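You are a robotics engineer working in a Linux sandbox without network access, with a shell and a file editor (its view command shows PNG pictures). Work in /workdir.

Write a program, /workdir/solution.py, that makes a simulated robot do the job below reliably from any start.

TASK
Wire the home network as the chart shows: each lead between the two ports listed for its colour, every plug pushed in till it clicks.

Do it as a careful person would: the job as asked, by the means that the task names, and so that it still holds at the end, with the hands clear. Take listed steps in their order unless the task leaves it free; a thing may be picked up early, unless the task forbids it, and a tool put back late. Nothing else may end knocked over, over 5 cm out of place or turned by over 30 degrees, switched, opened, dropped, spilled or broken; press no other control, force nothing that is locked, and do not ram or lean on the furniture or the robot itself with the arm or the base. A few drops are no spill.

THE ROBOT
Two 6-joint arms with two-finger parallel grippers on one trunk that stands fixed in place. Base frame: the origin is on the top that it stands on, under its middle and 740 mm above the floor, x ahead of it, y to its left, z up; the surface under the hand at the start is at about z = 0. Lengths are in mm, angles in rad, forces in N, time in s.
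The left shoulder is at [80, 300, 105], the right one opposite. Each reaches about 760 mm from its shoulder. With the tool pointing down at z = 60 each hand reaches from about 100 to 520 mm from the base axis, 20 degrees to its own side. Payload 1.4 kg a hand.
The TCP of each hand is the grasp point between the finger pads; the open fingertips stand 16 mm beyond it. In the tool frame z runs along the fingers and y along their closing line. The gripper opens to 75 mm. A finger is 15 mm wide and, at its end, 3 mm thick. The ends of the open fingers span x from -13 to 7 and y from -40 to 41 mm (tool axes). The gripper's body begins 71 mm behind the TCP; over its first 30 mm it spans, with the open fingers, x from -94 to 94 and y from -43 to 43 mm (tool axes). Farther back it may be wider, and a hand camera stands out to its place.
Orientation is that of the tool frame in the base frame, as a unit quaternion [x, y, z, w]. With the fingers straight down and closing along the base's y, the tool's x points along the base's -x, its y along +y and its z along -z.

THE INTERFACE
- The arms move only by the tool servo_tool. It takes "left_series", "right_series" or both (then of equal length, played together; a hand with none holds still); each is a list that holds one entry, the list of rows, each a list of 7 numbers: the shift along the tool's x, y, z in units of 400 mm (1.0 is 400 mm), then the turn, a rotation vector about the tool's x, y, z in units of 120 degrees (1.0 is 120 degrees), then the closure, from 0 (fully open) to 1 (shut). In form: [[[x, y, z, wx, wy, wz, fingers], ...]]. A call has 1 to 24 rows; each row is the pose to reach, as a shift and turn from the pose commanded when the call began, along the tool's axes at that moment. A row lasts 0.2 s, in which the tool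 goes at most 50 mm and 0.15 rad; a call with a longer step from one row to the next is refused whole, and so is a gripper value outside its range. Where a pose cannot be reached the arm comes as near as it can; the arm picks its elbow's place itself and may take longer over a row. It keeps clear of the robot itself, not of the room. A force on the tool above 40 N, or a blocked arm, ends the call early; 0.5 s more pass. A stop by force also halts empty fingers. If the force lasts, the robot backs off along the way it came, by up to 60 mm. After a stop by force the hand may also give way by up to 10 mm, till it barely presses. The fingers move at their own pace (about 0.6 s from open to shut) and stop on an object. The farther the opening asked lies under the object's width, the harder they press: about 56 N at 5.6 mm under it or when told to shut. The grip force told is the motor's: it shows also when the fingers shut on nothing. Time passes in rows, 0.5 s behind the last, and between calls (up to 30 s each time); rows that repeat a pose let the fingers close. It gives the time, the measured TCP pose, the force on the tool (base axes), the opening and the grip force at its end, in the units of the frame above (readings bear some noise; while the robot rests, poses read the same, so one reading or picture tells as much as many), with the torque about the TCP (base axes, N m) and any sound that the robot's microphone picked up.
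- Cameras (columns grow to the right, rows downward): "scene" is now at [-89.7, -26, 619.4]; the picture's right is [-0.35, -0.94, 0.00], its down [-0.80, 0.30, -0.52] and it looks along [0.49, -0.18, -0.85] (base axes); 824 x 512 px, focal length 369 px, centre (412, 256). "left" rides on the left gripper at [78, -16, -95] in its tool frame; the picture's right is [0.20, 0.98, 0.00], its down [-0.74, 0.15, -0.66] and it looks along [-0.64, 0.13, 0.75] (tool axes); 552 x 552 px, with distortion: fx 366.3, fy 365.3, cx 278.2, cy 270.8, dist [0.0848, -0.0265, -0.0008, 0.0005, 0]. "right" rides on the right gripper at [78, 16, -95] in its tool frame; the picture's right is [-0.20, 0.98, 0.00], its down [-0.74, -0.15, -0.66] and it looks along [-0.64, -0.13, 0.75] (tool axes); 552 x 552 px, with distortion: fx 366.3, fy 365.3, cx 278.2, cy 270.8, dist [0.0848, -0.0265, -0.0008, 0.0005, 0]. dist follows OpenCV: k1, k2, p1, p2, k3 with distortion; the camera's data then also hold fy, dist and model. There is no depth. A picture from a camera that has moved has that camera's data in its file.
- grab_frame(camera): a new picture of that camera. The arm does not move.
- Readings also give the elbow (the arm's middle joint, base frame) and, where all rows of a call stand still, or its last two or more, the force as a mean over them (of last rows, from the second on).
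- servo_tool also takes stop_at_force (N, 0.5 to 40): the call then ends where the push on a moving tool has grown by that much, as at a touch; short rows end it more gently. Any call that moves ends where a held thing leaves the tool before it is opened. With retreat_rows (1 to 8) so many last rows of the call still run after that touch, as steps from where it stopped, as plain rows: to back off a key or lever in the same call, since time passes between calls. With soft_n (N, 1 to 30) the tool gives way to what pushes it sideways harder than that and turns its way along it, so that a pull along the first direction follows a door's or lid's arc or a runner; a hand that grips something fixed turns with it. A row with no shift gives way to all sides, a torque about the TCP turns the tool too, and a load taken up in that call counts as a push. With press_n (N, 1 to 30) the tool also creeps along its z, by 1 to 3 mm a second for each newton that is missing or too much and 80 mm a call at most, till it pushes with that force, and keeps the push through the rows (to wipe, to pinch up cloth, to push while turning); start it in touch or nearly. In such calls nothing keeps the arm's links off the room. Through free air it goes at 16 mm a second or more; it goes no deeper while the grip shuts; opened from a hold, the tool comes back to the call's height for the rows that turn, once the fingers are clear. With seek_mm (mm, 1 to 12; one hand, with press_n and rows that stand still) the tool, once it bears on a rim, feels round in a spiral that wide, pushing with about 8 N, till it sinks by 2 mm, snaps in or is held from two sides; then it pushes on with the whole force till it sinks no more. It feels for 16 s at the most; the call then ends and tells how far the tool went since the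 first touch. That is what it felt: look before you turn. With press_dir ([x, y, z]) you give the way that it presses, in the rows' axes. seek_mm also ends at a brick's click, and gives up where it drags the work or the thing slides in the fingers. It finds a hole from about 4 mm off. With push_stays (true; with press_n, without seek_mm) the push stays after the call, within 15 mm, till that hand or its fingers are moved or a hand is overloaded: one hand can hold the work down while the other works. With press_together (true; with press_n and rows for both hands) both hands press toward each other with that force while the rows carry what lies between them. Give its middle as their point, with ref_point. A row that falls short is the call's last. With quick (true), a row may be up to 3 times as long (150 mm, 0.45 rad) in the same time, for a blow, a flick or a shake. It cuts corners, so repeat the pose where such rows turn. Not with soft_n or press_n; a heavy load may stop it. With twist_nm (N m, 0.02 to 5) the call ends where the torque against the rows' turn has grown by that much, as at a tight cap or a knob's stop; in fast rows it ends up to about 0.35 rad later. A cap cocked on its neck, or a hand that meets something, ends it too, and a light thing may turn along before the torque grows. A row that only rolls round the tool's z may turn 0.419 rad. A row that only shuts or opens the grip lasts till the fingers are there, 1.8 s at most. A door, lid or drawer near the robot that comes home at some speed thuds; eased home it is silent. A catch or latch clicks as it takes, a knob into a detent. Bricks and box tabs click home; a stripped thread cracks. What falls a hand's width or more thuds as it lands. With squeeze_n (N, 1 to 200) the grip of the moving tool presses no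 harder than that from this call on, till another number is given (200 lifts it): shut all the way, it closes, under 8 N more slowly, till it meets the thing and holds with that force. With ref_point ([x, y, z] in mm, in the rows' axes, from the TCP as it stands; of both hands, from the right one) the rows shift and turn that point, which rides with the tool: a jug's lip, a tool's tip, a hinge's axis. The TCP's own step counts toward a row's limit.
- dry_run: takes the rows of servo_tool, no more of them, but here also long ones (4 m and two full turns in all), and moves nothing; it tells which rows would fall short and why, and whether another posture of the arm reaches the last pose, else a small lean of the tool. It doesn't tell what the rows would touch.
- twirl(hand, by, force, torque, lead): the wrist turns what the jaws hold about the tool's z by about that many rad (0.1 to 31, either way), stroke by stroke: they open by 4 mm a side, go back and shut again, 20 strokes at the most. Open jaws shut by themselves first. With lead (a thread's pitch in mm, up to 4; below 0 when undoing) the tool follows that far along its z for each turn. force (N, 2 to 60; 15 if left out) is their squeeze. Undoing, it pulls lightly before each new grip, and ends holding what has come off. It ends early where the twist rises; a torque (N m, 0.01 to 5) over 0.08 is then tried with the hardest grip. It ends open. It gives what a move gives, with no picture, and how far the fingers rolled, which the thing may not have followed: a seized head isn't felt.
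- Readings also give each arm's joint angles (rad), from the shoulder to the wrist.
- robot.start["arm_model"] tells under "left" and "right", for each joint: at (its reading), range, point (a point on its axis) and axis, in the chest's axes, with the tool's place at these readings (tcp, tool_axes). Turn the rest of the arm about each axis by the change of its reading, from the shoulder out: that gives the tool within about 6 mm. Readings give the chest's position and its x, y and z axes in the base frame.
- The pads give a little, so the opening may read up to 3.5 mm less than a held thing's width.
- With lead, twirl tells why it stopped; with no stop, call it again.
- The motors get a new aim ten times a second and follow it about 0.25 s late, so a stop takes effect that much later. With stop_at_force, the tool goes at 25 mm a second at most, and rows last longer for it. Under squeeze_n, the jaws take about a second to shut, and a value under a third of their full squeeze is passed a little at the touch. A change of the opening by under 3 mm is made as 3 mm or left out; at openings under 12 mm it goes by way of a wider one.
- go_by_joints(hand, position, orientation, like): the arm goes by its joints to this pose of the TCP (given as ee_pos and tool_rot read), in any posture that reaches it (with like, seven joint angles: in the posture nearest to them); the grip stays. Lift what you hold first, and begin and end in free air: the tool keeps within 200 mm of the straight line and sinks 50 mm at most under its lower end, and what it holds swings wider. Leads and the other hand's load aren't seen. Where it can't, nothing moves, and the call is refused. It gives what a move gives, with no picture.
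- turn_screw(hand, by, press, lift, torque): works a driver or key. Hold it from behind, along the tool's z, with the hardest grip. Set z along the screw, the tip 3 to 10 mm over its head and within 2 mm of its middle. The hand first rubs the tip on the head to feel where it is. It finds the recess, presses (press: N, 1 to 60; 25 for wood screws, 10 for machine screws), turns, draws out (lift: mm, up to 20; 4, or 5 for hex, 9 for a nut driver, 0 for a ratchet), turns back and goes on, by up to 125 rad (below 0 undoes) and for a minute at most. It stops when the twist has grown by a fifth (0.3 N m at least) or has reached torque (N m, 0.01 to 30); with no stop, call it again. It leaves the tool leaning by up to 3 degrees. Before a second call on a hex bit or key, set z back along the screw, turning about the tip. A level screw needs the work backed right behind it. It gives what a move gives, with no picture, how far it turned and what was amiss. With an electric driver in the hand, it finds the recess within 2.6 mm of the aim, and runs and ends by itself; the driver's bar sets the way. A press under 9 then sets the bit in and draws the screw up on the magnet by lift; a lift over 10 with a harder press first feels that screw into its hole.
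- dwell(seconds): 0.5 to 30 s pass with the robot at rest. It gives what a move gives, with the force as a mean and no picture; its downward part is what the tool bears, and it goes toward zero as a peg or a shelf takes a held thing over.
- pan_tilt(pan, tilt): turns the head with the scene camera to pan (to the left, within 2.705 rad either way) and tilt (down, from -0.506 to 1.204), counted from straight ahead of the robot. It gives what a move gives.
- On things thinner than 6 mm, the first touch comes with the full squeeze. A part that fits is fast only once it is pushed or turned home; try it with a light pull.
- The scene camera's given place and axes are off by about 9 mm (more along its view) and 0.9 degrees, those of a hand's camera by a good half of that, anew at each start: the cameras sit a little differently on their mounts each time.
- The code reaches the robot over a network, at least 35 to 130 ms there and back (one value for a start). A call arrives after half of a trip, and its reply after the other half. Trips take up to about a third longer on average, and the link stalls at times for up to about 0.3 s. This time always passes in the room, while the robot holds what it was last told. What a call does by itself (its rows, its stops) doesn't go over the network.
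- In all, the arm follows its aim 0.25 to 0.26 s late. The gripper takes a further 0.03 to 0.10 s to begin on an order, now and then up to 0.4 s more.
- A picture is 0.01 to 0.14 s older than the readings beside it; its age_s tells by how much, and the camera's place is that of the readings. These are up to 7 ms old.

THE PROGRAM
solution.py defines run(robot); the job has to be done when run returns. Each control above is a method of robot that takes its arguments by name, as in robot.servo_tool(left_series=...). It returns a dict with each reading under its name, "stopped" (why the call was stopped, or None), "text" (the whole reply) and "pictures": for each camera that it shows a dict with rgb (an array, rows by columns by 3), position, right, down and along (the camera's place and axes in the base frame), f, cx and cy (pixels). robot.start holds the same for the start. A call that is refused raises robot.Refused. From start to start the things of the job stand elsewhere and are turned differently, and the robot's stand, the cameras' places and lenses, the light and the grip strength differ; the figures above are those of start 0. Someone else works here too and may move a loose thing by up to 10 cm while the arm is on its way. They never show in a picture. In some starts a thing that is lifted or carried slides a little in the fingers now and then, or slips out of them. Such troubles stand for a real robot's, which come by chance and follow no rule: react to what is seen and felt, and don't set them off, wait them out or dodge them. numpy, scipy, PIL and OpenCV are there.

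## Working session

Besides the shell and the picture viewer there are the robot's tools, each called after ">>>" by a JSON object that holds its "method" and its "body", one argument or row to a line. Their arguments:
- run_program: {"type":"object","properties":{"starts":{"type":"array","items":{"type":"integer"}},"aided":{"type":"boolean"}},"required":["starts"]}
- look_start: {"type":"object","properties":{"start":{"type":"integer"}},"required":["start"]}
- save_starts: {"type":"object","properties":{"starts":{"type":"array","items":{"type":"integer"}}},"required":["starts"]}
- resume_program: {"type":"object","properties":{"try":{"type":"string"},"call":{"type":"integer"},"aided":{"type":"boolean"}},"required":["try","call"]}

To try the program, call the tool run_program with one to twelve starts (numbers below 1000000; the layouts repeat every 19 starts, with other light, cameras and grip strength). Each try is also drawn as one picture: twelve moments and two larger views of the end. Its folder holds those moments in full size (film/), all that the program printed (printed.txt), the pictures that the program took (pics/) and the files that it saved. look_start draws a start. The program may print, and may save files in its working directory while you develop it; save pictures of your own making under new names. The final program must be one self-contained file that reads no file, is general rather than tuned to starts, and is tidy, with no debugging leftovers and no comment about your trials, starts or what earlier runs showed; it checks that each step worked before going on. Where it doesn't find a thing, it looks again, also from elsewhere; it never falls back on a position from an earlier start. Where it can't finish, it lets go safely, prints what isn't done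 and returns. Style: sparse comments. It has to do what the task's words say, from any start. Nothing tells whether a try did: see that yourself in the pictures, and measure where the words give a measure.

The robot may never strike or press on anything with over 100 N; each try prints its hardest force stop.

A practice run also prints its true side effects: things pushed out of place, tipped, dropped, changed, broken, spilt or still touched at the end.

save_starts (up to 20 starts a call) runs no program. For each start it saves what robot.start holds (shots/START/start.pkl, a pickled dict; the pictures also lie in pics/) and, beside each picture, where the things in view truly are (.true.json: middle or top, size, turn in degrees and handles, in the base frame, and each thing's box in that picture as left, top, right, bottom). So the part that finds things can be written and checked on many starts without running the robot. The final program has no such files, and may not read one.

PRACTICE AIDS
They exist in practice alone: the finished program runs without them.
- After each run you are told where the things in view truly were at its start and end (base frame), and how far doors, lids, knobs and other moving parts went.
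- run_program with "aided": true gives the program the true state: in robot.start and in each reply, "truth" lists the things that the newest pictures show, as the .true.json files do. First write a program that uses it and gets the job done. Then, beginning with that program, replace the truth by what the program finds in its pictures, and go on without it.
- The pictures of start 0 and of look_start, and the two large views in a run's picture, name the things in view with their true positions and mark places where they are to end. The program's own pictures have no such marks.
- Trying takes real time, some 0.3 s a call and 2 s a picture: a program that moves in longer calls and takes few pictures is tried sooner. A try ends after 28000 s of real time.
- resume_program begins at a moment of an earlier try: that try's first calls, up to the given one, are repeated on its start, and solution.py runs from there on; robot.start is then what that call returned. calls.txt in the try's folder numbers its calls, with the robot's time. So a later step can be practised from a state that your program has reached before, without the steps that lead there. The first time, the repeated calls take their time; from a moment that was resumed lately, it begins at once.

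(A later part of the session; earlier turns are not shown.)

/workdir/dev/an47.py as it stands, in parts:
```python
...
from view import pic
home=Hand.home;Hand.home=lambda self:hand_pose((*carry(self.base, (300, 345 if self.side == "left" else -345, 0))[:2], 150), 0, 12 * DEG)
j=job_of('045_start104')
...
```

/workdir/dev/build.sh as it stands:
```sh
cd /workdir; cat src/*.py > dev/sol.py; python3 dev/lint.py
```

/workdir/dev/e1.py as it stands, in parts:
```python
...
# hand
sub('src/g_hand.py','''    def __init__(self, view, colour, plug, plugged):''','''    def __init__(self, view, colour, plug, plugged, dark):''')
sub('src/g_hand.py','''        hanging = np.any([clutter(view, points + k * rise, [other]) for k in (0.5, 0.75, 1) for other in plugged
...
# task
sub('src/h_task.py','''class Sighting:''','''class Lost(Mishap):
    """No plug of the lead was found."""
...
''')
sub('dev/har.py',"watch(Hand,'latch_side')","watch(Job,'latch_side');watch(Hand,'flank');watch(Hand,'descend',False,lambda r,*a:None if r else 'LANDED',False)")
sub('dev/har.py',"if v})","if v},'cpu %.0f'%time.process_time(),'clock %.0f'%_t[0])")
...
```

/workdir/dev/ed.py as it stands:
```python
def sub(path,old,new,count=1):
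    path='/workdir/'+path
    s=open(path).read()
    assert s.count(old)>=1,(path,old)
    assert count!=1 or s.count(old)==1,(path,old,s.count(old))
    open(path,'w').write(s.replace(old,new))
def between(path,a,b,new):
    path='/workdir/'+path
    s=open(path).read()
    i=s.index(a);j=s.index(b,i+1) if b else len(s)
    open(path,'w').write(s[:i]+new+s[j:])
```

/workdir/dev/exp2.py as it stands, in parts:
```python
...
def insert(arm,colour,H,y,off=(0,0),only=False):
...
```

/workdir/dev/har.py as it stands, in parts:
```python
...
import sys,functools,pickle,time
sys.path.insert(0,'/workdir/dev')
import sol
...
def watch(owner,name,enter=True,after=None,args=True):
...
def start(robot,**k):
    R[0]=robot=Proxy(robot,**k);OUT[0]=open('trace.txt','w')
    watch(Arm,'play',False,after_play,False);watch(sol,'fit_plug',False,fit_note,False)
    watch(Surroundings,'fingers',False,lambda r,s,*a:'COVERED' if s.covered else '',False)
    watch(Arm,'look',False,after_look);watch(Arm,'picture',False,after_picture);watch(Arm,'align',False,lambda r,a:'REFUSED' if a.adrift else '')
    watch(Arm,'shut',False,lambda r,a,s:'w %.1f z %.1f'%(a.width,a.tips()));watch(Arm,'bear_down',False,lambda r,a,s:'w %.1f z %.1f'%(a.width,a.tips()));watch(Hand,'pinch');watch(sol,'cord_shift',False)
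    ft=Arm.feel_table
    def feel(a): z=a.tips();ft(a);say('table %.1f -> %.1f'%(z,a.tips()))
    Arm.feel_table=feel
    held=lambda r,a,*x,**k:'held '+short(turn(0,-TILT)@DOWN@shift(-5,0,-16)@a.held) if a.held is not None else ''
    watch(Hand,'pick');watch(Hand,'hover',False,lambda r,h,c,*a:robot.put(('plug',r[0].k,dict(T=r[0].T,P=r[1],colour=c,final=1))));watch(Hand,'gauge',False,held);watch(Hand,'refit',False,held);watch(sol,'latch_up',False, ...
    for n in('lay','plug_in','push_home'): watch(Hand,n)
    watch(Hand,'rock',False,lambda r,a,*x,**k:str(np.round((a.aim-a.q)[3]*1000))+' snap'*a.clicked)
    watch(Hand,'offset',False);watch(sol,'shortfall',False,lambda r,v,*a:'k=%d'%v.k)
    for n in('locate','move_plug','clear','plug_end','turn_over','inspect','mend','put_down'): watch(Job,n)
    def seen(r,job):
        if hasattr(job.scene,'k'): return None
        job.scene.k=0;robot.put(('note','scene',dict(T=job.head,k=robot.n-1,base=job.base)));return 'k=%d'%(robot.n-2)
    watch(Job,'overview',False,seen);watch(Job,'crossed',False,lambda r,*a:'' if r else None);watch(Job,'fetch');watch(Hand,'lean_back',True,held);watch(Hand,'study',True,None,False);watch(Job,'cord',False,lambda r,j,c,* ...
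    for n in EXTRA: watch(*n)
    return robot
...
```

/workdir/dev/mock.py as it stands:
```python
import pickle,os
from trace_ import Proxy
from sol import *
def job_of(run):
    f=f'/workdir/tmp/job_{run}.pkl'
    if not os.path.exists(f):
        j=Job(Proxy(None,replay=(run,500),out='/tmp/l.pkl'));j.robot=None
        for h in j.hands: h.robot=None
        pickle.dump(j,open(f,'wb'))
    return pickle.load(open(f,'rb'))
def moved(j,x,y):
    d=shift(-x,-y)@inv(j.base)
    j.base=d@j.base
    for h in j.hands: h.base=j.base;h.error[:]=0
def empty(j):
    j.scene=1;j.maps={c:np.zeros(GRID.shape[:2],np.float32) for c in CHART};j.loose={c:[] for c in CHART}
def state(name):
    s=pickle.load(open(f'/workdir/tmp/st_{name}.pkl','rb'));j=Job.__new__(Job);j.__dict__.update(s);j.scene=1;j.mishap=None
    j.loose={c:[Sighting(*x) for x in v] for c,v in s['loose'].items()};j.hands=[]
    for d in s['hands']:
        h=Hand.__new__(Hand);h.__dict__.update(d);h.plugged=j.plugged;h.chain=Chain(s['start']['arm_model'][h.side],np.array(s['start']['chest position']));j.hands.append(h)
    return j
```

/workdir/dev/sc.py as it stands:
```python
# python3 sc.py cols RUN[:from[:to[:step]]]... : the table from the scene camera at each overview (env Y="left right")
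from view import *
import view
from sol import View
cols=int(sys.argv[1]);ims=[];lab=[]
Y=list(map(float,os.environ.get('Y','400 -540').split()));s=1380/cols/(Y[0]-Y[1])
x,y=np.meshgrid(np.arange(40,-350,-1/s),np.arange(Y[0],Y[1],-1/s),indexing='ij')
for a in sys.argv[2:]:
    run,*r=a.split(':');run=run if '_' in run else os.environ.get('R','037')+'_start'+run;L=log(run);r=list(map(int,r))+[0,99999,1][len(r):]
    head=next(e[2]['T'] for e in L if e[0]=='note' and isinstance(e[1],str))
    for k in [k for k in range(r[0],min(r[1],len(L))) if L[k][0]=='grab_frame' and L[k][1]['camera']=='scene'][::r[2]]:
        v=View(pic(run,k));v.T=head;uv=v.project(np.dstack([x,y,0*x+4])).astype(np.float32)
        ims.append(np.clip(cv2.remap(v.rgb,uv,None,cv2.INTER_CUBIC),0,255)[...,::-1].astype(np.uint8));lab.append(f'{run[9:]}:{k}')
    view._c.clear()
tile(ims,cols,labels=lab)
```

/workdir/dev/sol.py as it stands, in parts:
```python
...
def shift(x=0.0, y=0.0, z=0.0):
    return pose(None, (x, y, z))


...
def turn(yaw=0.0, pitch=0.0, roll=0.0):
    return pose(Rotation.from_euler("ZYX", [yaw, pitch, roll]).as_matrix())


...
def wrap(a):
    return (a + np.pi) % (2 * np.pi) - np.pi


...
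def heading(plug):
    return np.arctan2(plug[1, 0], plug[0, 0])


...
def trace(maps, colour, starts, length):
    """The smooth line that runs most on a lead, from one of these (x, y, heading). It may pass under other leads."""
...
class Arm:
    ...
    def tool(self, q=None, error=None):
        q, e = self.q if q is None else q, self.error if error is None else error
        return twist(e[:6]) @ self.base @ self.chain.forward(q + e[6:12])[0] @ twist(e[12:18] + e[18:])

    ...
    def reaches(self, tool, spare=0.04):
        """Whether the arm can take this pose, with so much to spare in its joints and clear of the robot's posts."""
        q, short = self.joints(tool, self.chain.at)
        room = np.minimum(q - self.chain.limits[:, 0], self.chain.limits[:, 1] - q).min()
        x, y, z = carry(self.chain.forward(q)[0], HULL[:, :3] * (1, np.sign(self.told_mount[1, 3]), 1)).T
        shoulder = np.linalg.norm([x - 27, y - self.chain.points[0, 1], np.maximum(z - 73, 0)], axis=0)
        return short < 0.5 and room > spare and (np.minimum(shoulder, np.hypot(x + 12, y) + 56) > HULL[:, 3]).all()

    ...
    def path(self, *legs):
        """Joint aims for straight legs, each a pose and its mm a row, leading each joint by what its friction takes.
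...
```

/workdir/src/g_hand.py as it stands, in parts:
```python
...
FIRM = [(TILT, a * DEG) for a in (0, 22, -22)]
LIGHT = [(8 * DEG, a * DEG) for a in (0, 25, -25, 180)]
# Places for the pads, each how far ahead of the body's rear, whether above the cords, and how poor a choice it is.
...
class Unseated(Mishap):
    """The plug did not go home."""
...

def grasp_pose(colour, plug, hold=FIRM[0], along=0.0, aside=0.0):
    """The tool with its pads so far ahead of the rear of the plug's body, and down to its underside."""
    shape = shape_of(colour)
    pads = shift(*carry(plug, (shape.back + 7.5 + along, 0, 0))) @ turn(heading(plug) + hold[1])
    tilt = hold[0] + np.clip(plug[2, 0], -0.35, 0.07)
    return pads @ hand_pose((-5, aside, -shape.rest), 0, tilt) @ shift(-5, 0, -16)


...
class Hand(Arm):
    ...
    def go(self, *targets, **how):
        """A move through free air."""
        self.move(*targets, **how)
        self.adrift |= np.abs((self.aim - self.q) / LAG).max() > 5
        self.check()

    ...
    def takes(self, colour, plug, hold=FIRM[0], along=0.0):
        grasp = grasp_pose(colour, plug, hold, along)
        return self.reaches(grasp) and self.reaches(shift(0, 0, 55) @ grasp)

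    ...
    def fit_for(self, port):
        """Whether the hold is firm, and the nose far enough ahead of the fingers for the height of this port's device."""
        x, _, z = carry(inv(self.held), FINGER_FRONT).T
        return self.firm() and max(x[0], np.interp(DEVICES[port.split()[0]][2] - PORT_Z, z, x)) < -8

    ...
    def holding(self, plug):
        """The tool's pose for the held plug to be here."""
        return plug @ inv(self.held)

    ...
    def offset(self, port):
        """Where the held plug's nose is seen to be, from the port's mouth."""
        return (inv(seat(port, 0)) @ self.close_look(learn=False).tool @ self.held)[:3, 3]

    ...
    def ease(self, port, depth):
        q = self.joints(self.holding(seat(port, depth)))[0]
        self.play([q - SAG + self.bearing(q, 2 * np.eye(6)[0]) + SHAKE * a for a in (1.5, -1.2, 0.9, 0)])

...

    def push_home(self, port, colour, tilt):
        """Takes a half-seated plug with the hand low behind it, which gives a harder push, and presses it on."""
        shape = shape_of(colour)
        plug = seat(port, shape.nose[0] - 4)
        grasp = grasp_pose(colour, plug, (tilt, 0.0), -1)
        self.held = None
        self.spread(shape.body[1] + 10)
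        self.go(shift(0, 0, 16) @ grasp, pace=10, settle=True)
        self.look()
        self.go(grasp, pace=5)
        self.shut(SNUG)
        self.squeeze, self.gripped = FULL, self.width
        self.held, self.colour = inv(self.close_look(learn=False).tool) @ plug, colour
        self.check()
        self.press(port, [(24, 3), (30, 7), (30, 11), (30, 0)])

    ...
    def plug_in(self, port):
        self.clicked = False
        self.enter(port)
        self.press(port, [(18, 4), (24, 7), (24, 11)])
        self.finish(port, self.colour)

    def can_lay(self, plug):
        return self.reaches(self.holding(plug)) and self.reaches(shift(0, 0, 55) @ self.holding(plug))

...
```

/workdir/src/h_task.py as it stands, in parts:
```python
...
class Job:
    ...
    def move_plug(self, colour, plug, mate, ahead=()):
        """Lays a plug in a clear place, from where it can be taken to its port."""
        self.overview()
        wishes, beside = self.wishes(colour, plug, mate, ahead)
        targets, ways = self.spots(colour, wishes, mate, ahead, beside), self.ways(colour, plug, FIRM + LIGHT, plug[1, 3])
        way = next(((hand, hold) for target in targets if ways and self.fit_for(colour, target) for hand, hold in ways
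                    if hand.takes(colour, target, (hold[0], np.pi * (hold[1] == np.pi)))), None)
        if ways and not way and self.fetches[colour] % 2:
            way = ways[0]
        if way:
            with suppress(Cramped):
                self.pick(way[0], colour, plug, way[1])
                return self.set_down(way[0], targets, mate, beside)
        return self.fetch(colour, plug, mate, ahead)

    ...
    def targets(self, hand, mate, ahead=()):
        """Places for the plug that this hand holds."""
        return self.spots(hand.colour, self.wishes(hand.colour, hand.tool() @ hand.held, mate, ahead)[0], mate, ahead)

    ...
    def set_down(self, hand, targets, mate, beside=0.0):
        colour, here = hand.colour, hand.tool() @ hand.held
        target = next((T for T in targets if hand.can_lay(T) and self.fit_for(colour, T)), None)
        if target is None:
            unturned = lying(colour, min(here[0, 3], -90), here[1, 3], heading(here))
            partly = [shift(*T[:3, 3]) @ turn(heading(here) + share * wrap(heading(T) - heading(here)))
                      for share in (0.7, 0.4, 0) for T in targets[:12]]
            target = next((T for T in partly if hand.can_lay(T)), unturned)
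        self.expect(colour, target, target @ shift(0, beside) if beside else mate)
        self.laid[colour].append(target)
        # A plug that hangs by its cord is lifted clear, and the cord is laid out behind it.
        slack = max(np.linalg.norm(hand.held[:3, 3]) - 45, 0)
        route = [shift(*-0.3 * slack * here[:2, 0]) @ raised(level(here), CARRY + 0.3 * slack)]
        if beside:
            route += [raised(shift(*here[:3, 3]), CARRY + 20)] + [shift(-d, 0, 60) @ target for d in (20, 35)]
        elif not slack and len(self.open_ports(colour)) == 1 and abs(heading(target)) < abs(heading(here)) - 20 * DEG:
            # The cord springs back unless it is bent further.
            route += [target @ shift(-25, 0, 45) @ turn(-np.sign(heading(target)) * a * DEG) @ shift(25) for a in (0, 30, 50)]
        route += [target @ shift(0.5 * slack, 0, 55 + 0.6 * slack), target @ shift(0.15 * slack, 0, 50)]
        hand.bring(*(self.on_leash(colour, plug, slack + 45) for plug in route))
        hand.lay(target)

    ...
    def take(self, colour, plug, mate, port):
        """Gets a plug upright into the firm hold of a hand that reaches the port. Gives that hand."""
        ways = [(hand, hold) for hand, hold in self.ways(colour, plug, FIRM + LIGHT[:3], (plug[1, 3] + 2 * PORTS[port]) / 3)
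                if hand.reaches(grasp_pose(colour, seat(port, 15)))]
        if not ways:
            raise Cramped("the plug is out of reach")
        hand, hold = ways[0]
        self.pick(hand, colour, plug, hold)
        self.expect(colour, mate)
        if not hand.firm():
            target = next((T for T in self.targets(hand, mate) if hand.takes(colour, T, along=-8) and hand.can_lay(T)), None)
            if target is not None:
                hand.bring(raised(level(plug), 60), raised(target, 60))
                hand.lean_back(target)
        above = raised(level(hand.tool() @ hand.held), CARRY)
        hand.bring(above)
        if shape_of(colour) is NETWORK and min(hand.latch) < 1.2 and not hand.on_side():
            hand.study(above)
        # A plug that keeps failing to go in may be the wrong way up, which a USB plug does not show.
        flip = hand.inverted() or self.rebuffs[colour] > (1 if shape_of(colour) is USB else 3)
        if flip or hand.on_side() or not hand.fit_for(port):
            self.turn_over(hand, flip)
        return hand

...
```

```bash
cd /workdir && cat > /tmp/e.py <<'EOF'
import sys;sys.path.insert(0,'/workdir/dev')
from ed import *
sub('src/g_hand.py','''def grasp_pose(''','''def partly_turned(plug, target, share):
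    """The plug at the target's place, turned by this share of the way to its heading."""
    return target @ turn((1 - share) * wrap(heading(plug) - heading(target)))


def grasp_pose(''')
sub('src/g_hand.py','''        return self.reaches(self.holding(plug)) and self.reaches(shift(0, 0, 55) @ self.holding(plug))''','''        above = shift(0, 0, 55) @ plug
        return all(self.reaches(self.holding(T)) for T in (plug, above, partly_turned(self.tool() @ self.held, above, 0.5)))''')
sub('src/g_hand.py','(0, 25, -25, 180)','(0, 25, -25, 40, -40, 180)')
sub('src/h_task.py','LIGHT[:3]','LIGHT[:-1]')
sub('src/h_task.py','''            partly = [shift(*T[:3, 3]) @ turn(heading(here) + share * wrap(heading(T) - heading(here)))
                      for share in (0.7, 0.4, 0) for T in targets[:12]]
''','''            partly = [partly_turned(here, T, share) for share in (0.7, 0.4, 0) for T in targets[:12]]
''')
between('src/h_task.py','''        way = next(((hand, hold) for target''','''        if ways and not way''','''        way = next(((hand, (tilt, yaw)) for target in targets if ways and self.fit_for(colour, target) for hand, (tilt, yaw) in ways
                    if all(hand.takes(colour, partly_turned(plug, target, share), (tilt, yaw * (yaw == np.pi)))
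                           for share in (1, 0.5))), None)
''')
EOF
python3 /tmp/e.py; sh dev/build.sh; for s in 130 131 135 137 140 142 143 146; do echo "== $s"; python3 dev/su.py 048_start$s 0 80 | grep '!!\|FETCH\|STATION' | cut -c1-300; done; awk '$1>=1775 && $1<=1925' runs/048_start132/trace.txt | cut -c1-150 | tail -42
```

```text
long lines [2042]
== 130
456 green L <-176 -49 3|81 -2> light h-25 w13.8 LEAN<-92 0 6|55 0> BEAR13.8 held<28 0 9|-0 -8> > sw3,,.,... push !!push_home:slipped short:sw3=inf
1133 orange R <-98 40 5|65 -2> at8 room-0.3 L L L l0.7 w0.0@12 w0.0@11 w0.0@12 w0.0@12 !!pick:grip missed
== 131
1292 red FETCH <-104 -57 3|-45 4> w3.8 lay<-100 220 6|0 0>
1324 red L <-86 229 2|14 2> l0.5 w11.9 STATION<-185 120 110|-63 -30> SPIN01 w7.0 w13.6 STUDY l0.5 l0.5 SPIN10 w7.0 w11.5 SPIN10 w10.8 w13.3 STUDY l3.3 l3.4 > moLAN*
1459 red L <-141 152 12|-83 -3> room-0.8 l0.3 w11.5@11 STATION<-115 170 110|-76 -30> SPIN01 w0.0 w10.8 w14.0 STUDY l0.3 l0.3 SPIN10 w7.7 w11.5 SPIN10 w10.8 w13.6 STUDY l4.0 l3.7 > fiWAN*
== 135
1306 red L <-107 134 -2|76 -0> room0.7 l0.4 w11.7 STATION<-150 -80 110|-76 -30> SPIN01 w11.2 w13.4 STUDY l0.2 l0.2 SPIN10 w11.0 w11.4 SPIN10 w13.2 w13.2 STUDY l2.4 l3.4 > moLAN*
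1453 red FETCH  w0.0@4 w0.0@4 w3.5@3 STOP !!fetch:slipped
1499 red L <-9 45 2|-7 4> !!fingers:no room for fing
1516 red L <-9 45 2|-7 4> h22 !!fingers:no room for fing
1521 red FETCH <-9 45 2|-7 4> w4.0 lay<-120 96 6|-85 0>
== 137
906 black R <-72 -302 6|57 -2> at12 room2.1 w15.8 !!turn_over:is held too near lay<-148 -288 4|85 0>
1014 teal R <-20 -396 5|-50 -3> !!fingers:no room for fing
1022 teal R <-20 -396 5|-50 -3> h22 !!fingers:no room for fing
1027 teal FETCH <-20 -396 5|-50 -3> w3.7 lay<-112 -320 6|-55 0>
1229 orange L <-17 71 7|8 -2> !!fingers:no room for fing
1237 orange L <-17 71 7|8 -2> h22 !!fingers:no room for fing
1251 orange FETCH <-17 71 7|8 -2> w3.7 lay<-120 72 6|0 0> [next CROSSED]
1291 orange L <-76 135 7|22 -3> h-22 l0.1 w13.6 l0.1 STUDY l0.4 l0.2 STATION<-115 20 110|-63 -30> SPIN10 w11.0 w11.4 SPIN10 w13.2 w13.4 STUDY l3.3 l3.6 > paA*
== 140
868 black R <-6 -370 3|15 1> L L L w0.0@10 w15.5@6 > baUSB,,,.,. STOP. push !!push_home:arm was stopped short:baUSB=3.22 MEND baUSB push*
1458 red L <-113 157 6|74 -2> at12 room0.7 w13.7 STATION<-150 -55 110|-90 -30> SPIN00 w10.8 w13.7 STUDY l3.1 l3.7 > moLAN*
1541 red L <-24 -9 3|-44 6> !!fingers:no room for fing
1549 red L <-24 -9 3|-44 6> h22 !!fingers:no room for fing
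1556 red FETCH <-24 -9 3|-44 6> w3.6 lay<-108 120 6|-70 0>
== 142
1256 orange R <-149 93 13|1 -7> w14.0@8 > paA,,,.,,.,,.,,.,,.,,.,,., !!plug_in:missed its port lay<-164 128 6|0 0> short:paA=inf
1779 orange FETCH  w4.0@3 lay<-184 48 6|85 0>
== 143
568 green R <-201 -65 6|-8 -2> at6 shallow w13.8@8 > paB !!plug_in:has shifted betw lay<-188 -100 6|0 0> short:paB=inf
820 pink R <-19 -277 3|-37 0> !!fingers:no room for fing
1211 blue FETCH <-114 -18 6|76 0> w3.8 lay<-204 -64 6|0 0>
1240 blue R <-201 -53 1|12 1> room-0.8 l0.3 w13.6 l0.3 STUDY l0.5 l0.5 STATION<-185 -55 110|76 -30> SPIN10 w7.0 w11.2 SPIN10 w10.9 w13.1 STUDY l2.0 l2.0 > paD*
1346 blue R <-176 -193 4|125 -7> at-1 COV w15.0 STOP BEAR13.6 !!pick:grip missed
1374 blue R <-174 -186 6|118 -1> h-22 at6 shallow COV l0.3 w13.6@4 l0.4 STUDY l0.4 l0.5 STATION<-115 -205 110|76 -30> SPIN10 w7.0 w11.5 SPIN10 w10.9 w13.4 STUDY l2.4 l2.5 > sw5,*
== 146
576 green R <-146 -39 15|41 -1> l0.3 w11.3 STATION<-185 -30 110|76 -30> SPIN01 w11.1 w13.5 STUDY l2.3 l2.1 > paB*
679 green R <-230 9 4|118 -0> w17.3 BEAR17.3 w11.9@10 l0.6 STATION<-185 -30 110|76 -30> SPIN01 w7.6 w13.5 STUDY l2.5 l1.6 > sw3.*
1651 red L <-25 175 2|0 1> l0.5 w11.9 STATION<-115 70 110|-76 -30> SPIN01 w7.0 w13.8 STUDY l3.0 l3.5 > moLAN*
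1796 1338    shut L 4 -> None w 14.0 z 0.8
1798 1340    shut L 20 -> None w 13.3 z 0.8
1802 1340    refit L -> (<-125.4 169.3 6.0 | -31 0 -0>,0.18) held <25.1 0.0 5.5 | 0 -0 -0>
1802 1340    latch_up -> 1.16 
1804 1343   study
1809 1343    refit L -> (<-127.0 172.1 86.5 | -31 21 -0>,0.29) held <25.1 0.3 5.9 | -0 0 -0>
1809 1343    latch_up -> 1.82 
1814 1343    refit L -> (<-125.7 168.2 86.0 | -31 1 0>,0.31) held <25.8 0.2 5.1 | 0 1 0>
1814 1343    latch_up -> 2.96 
1816 1352   plug_in L modem LAN
1820 1352    refit L -> (<-13.0 291.9 41.9 | 1 -1 -0>,0.79) held <26.6 0.2 5.2 | 0 -0 0>
1823 1352     offset L modem LAN -> [-1.60 2.22 14.41] 
1824 1358    gauge L modem LAN -> None held <28.7 0.4 4.4 | 0 -0 0>
1827 1358    offset L modem LAN -> [1.83 1.24 0.18] 
1828 1364    rock L modem LAN 12 4 2 0 -> True -251.0
1830 1364    offset L modem LAN -> [5.25 0.42 -0.03] 
1831 1369    rock L modem LAN 18 11.00 3 4 -> True -391.0
1832 1373    rock L modem LAN 24 11.00 3 7 -> True -464.0
1833 1377    rock L modem LAN 24 11.00 3 11 -> True -479.0
1834 1379    push_home L modem LAN red 0.77
1841 1389     shut L 20 -> None w 3.2 z 21.2
1844 1394     rock L modem LAN 24 11.00 3 3 -> True -396.0
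1845 1399     rock L modem LAN 30 11.00 3 7 -> True -410.0
1846 1403     rock L modem LAN 30 11.00 3 11 -> True -423.0
1847 1407     rock L modem LAN 30 11.00 3 0 -> True -388.0
1848 1409    push_home L modem LAN red 0.84
1851 1414      align L -> None 
1857 1421     shut L 20 -> None w 3.6 z 21.3
1860 1426     rock L modem LAN 24 11.00 3 3 -> True -356.0
1861 1430     rock L modem LAN 30 11.00 3 7 -> True -391.0
1862 1434     rock L modem LAN 30 11.00 3 11 -> True -404.0
1863 1439     rock L modem LAN 30 11.00 3 0 -> True -368.0
1864 1441   plug_in MISHAP no click
1864 1441  plug_end MISHAP no click
1864 1441  put_down L
1867 1447   lay L <-100.0 260.0 6.0 | 0 0 0>
1870 1452  inspect (modem LAN)
1879 1452   shortfall red modem LAN -> inf k=1872
1879 1452  plug_end red 0
1879 1452   locate red
1882 1452    overview  -> None k=1881
1882 1452    cord red -> . 378 [-164.69 153.62] [-37.97 281.74]
```

```bash
cd /workdir/dev && cat > an70.py <<'EOF'
import glob,re
rows=[]
for d in sorted(glob.glob('/workdir/runs/04[6-9]_*')):
    cur=None
    for l in open(d+'/trace.txt'):
        w=l.split()
        if w[2]=='plug_in' and w[3] in 'LR': cur=dict(run=d[-12:].replace('_start',':'),port=' '.join(w[3:6]),offs=[],k=None,w=[],snap=0);rows.append(cur)
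        if not cur: continue
        if w[2]=='offset': cur['offs'].append(float(l.split('[')[1].split()[0]));cur['ko']=int(w[0])
        if w[2]=='gauge': cur['held']=l.split('held')[1].strip()
        if w[2]=='push_home' and w[3] in 'LR' and not cur['k']: cur['k']=int(w[0])
        if w[2]=='shut' and cur['k']: cur['w'].append(w[-3])
        if 'snap' in l: cur['snap']=1
        if w[2]=='plug_end' : cur=None
P=[r for r in rows if r['k']];print(len(rows),len(P))
print(sorted((r['offs'][-1],'U'*('USB' in r['port'])) for r in P if r['snap']))
for r in P:
    if not r['snap']: print(r)
EOF
python3 an70.py
```

```text
509 57
[(2.28, ''), (3.11, 'U'), (3.51, 'U'), (3.7, 'U'), (4.22, 'U'), (4.23, 'U'), (4.25, 'U'), (4.32, 'U'), (4.33, 'U'), (4.93, 'U'), (5.14, ''), (5.16, ''), (5.46, ''), (5.8, ''), (6.18, ''), (6.18, ''), (6.25, ''), (6.37, ''), (6.83, 'U'), (7.05, ''), (7.21, ''), (7.23, ''), (7.33, ''), (7.34, ''), (7.37, ''), (7.62, ''), (7.7, ''), (7.71, ''), (7.75, ''), (7.87, ''), (7.98, ''), (8.02, ''), (8.02, ''), (8.11, ''), (8.13, ''), (8.17, ''), (8.18, ''), (8.2, ''), (8.23, ''), (8.33, ''), (8.36, ''), (8.71, ''), (8.75, ''), (9.0, ''), (9.17, ''), (9.28, ''), (10.42, '')]
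{'run': '046:108', 'port': 'R backup USB', 'offs': [0.53, 2.29, 4.09], 'k': 511, 'w': [], 'snap': 0, 'ko': 507, 'held': '<28.6 0.4 6.4 | 1 1 0>'}
{'run': '046:110', 'port': 'R switch 5', 'offs': [1.95, 2.13, 4.3], 'k': 468, 'w': [], 'snap': 0, 'ko': 464, 'held': '<17.3 0.1 4.1 | 2 8 0>'}
{'run': '047:121', 'port': 'R backup USB', 'offs': [-6.4, 0.84, 0.63, 1.08, 0.67, 1.11, 2.29, 6.67], 'k': 1161, 'w': [], 'snap': 0, 'ko': 1158, 'held': '<35.0 0.3 -6.7 | -0 2 0>'}
{'run': '047:121', 'port': 'R panel A', 'offs': [-9.56, 1.95, 2.42, 1.69, 4.47], 'k': 1656, 'w': ['0.0'], 'snap': 0, 'ko': 1652, 'held': '<47.6 -1.4 3.8 | -1 -2 0>'}
{'run': '047:129', 'port': 'R panel E', 'offs': [-0.44, 1.17, 1.02, 0.43, 0.37, 2.15, 4.08, 3.75, 3.42, 4.71, 4.4, 8.21], 'k': 961, 'w': ['0.0'], 'snap': 0, 'ko': 957, 'held': '<34.6 0.1 8.1 | 0 -7 -0>'}
{'run': '048:130', 'port': 'L switch 3', 'offs': [1.88, 1.86, 3.65], 'k': 509, 'w': ['0.0'], 'snap': 0, 'ko': 505, 'held': '<25.8 0.6 10.2 | 0 -9 -0>'}
{'run': '048:132', 'port': 'L modem LAN', 'offs': [-1.6, 1.83, 5.25], 'k': 1834, 'w': ['3.2', '3.6'], 'snap': 0, 'ko': 1830, 'held': '<28.7 0.4 4.4 | 0 -0 0>'}
{'run': '048:139', 'port': 'L switch 5', 'offs': [-6.08, 1.12, 1.39, 5.01], 'k': 2306, 'w': ['0.0'], 'snap': 0, 'ko': 2302, 'held': '<44.9 0.1 -1.3 | 1 3 0>'}
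{'run': '048:140', 'port': 'R backup USB', 'offs': [-4.6, 1.5, 2.69, 6.09], 'k': 920, 'w': [], 'snap': 0, 'ko': 916, 'held': '<29.2 0.1 -8.1 | 0 8 0>'}
{'run': '048:144', 'port': 'L switch 5', 'offs': [-4.27, 1.55, 1.8, 1.15, 1.24, 1.63, 4.31], 'k': 3377, 'w': ['0.0'], 'snap': 0, 'ko': 3373, 'held': '<47.1 1.1 7.0 | 1 -5 -0>'}
```

```bash
cd /workdir && cat > /tmp/e.py <<'EOF'
import sys;sys.path.insert(0,'/workdir/dev')
from ed import *
sub('src/g_hand.py','''    def push_home(self, port''','''    def play_in(self, port):
        """How far the held plug's nose follows a nudge to the side, which its port would not let it."""
        depth, before, _ = self.offset(port)
        self.go(shift(0, 7) @ self.tool(), pace=3, rest=3)
        after = self.offset(port)[1]
        self.ease(port, depth)
        return after - before

    def push_home(self, port''')
sub('src/g_hand.py','''(24, 11)])
        self.finish''','''(24, 11)])
        if not self.clicked and self.play_in(port) > 4.5:
            raise Unseated("the plug is not in its port")
        self.finish''')
sub('src/h_task.py','''        way = next(((hand, (tilt, yaw)) for target in targets if ways and self.fit_for(colour, target) for hand, (tilt, yaw) in ways
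                    if all(hand.takes(colour, partly_turned(plug, target, share), (tilt, yaw * (yaw == np.pi)))
''','''        way = next(((hand, hold) for target in targets if ways and self.fit_for(colour, target) for hand, hold in ways
                    if all(hand.takes(colour, partly_turned(plug, target, share), (hold[0], np.pi * (hold[1] == np.pi)))
''')
sub('dev/har.py',"watch(Hand,'offset',False);","watch(Hand,'offset',False);watch(Hand,'play_in',False);")
EOF
python3 /tmp/e.py; sh dev/build.sh; grep -n "STOP" runs/048_start140/trace.txt runs/047_start121/trace.txt | cut -c1-260; awk '$1>=1340 && $1<=1800' runs/048_start142/trace.txt | cut -c1-150 | head -30; cd dev;  R=048 Y="360 -300" python3 sc.py 4 142:1200:1900 135:1200:1600 131:1100:1500
```

```text
runs/048_start140/trace.txt:287: 918  748     play -> False STOP stopped in row 14 (right hand): the held thing left the tool; the commanded pose is now the measured one
runs/047_start121/trace.txt:341:1159  894     play -> False STOP stopped in row 19 (right hand): the held thing left the tool; the commanded pose is now the measured one
runs/047_start121/trace.txt:425:1440 1127      play -> False STOP stopped in row 4 (left hand): the held thing left the tool; the commanded pose is now the measured one
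runs/047_start121/trace.txt:662:2307 1749   play -> False STOP stopped in row 9 (left hand): the held thing left the tool; the commanded pose is now the measured one
1343  999   shortfall orange panel A -> inf k=1339
1343  999  plug_end orange 0
1343  999   locate orange
1346  999    overview  -> None k=1345
1346  999    cord orange -> . 450 [-184.77 127.93] [-167.18 143.50]
1363  999    overview  -> None k=1362
1363  999    cord orange -> . 450 [-187.39 124.27] [-165.50 143.76]
1475  999   locate -> (<-165.5 136.4 14.4 | 12 -8 -0>) 
1476 1025   pick R orange <-165.5 136.4 14.4 | 12 -8 -0> (0.52,0.00) False
1482 1025    fingers -> (-1,False,-2.75,30.30,5.46) 
1484 1036      align R -> None 
1489 1036    latch_up -> 3.03 
1492 1046    shut R 4 -> None w 14.0 z 6.1
1494 1049    shut R 20 -> None w 13.6 z 6.3
1497 1049    refit R -> (<-166.1 133.6 20.6 | 11 -7 0>,0.80) held <35.5 -0.4 12.6 | -0 -3 0>
1497 1049    latch_up -> 3.28 
1501 1056   plug_in R panel A
1505 1056    refit R -> (<-15.7 -172.5 42.1 | 0 -0 0>,0.83) held <35.3 -0.4 12.8 | 0 -4 0>
1508 1056     offset R panel A -> [-1.22 -0.45 12.86] 
1509 1062    gauge R panel A -> None held <37.0 -0.5 12.2 | 0 -4 0>
1512 1062    offset R panel A -> [-2.52 0.95 -1.48] 
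1513 1068    rock R panel A 12 4 2 0 -> True -243.0
1515 1068    offset R panel A -> [1.85 -0.91 -2.15] 
1518 1068    offset R panel A -> [-1.60 -0.44 -0.75] 
1519 1075    rock R panel A 12 4 2 0 -> True -242.0
1521 1075    offset R panel A -> [1.66 -1.29 -1.16] 
1524 1075    offset R panel A -> [-0.86 0.08 2.63] 
1525 1082    rock R panel A 12 4 2 0 -> True -249.0
1527 1082    offset R panel A -> [2.28 -0.91 2.03] 
1528 1086    rock R panel A 18 11.00 3 4 -> True -373.0
```

View /workdir/v/m.png

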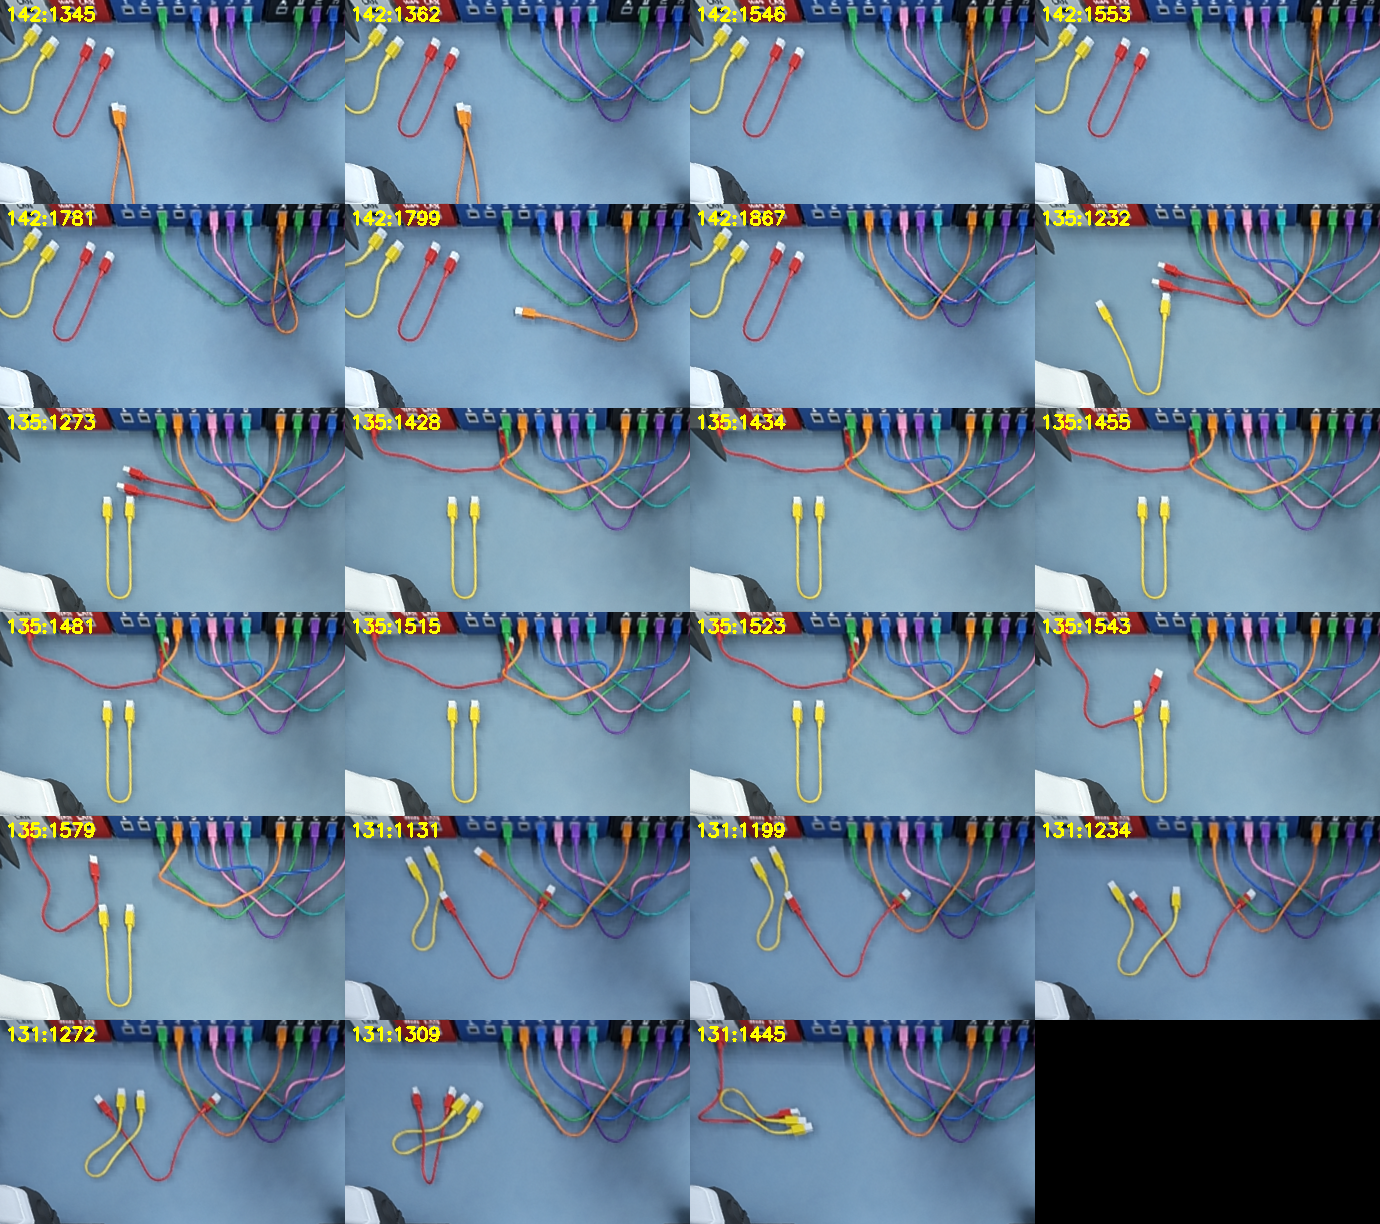

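```bash
cd /workdir && rm -f tmp/job_045_start104.pkl && cd dev && sed -i 's/^home=Hand.home;/home=Hand.home;/' an47.py && timeout 550 python3 an47.py 2>&1 | tail -9 | cut -c1-200; cp sol.py sol49.py; cd ..; cp -r src dev/src_old14; rm -rf runs/0[0-3]*/log*.pkl
```

```text
ok 0.46384596824645996 [-26.05  -0.    26.42]
fetched black [-112.   -384.      4.45]
fetched black [ -88.   -384.      4.45]
fetched teal [-132. -440.    6.]
fetched teal [-116. -424.    6.]
fetched red [-92. 256.   6.]
fetched red [-72. 244.   6.]
fetched green [-180.  -88.    6.]
fetched green [-196. -104.    6.]
```

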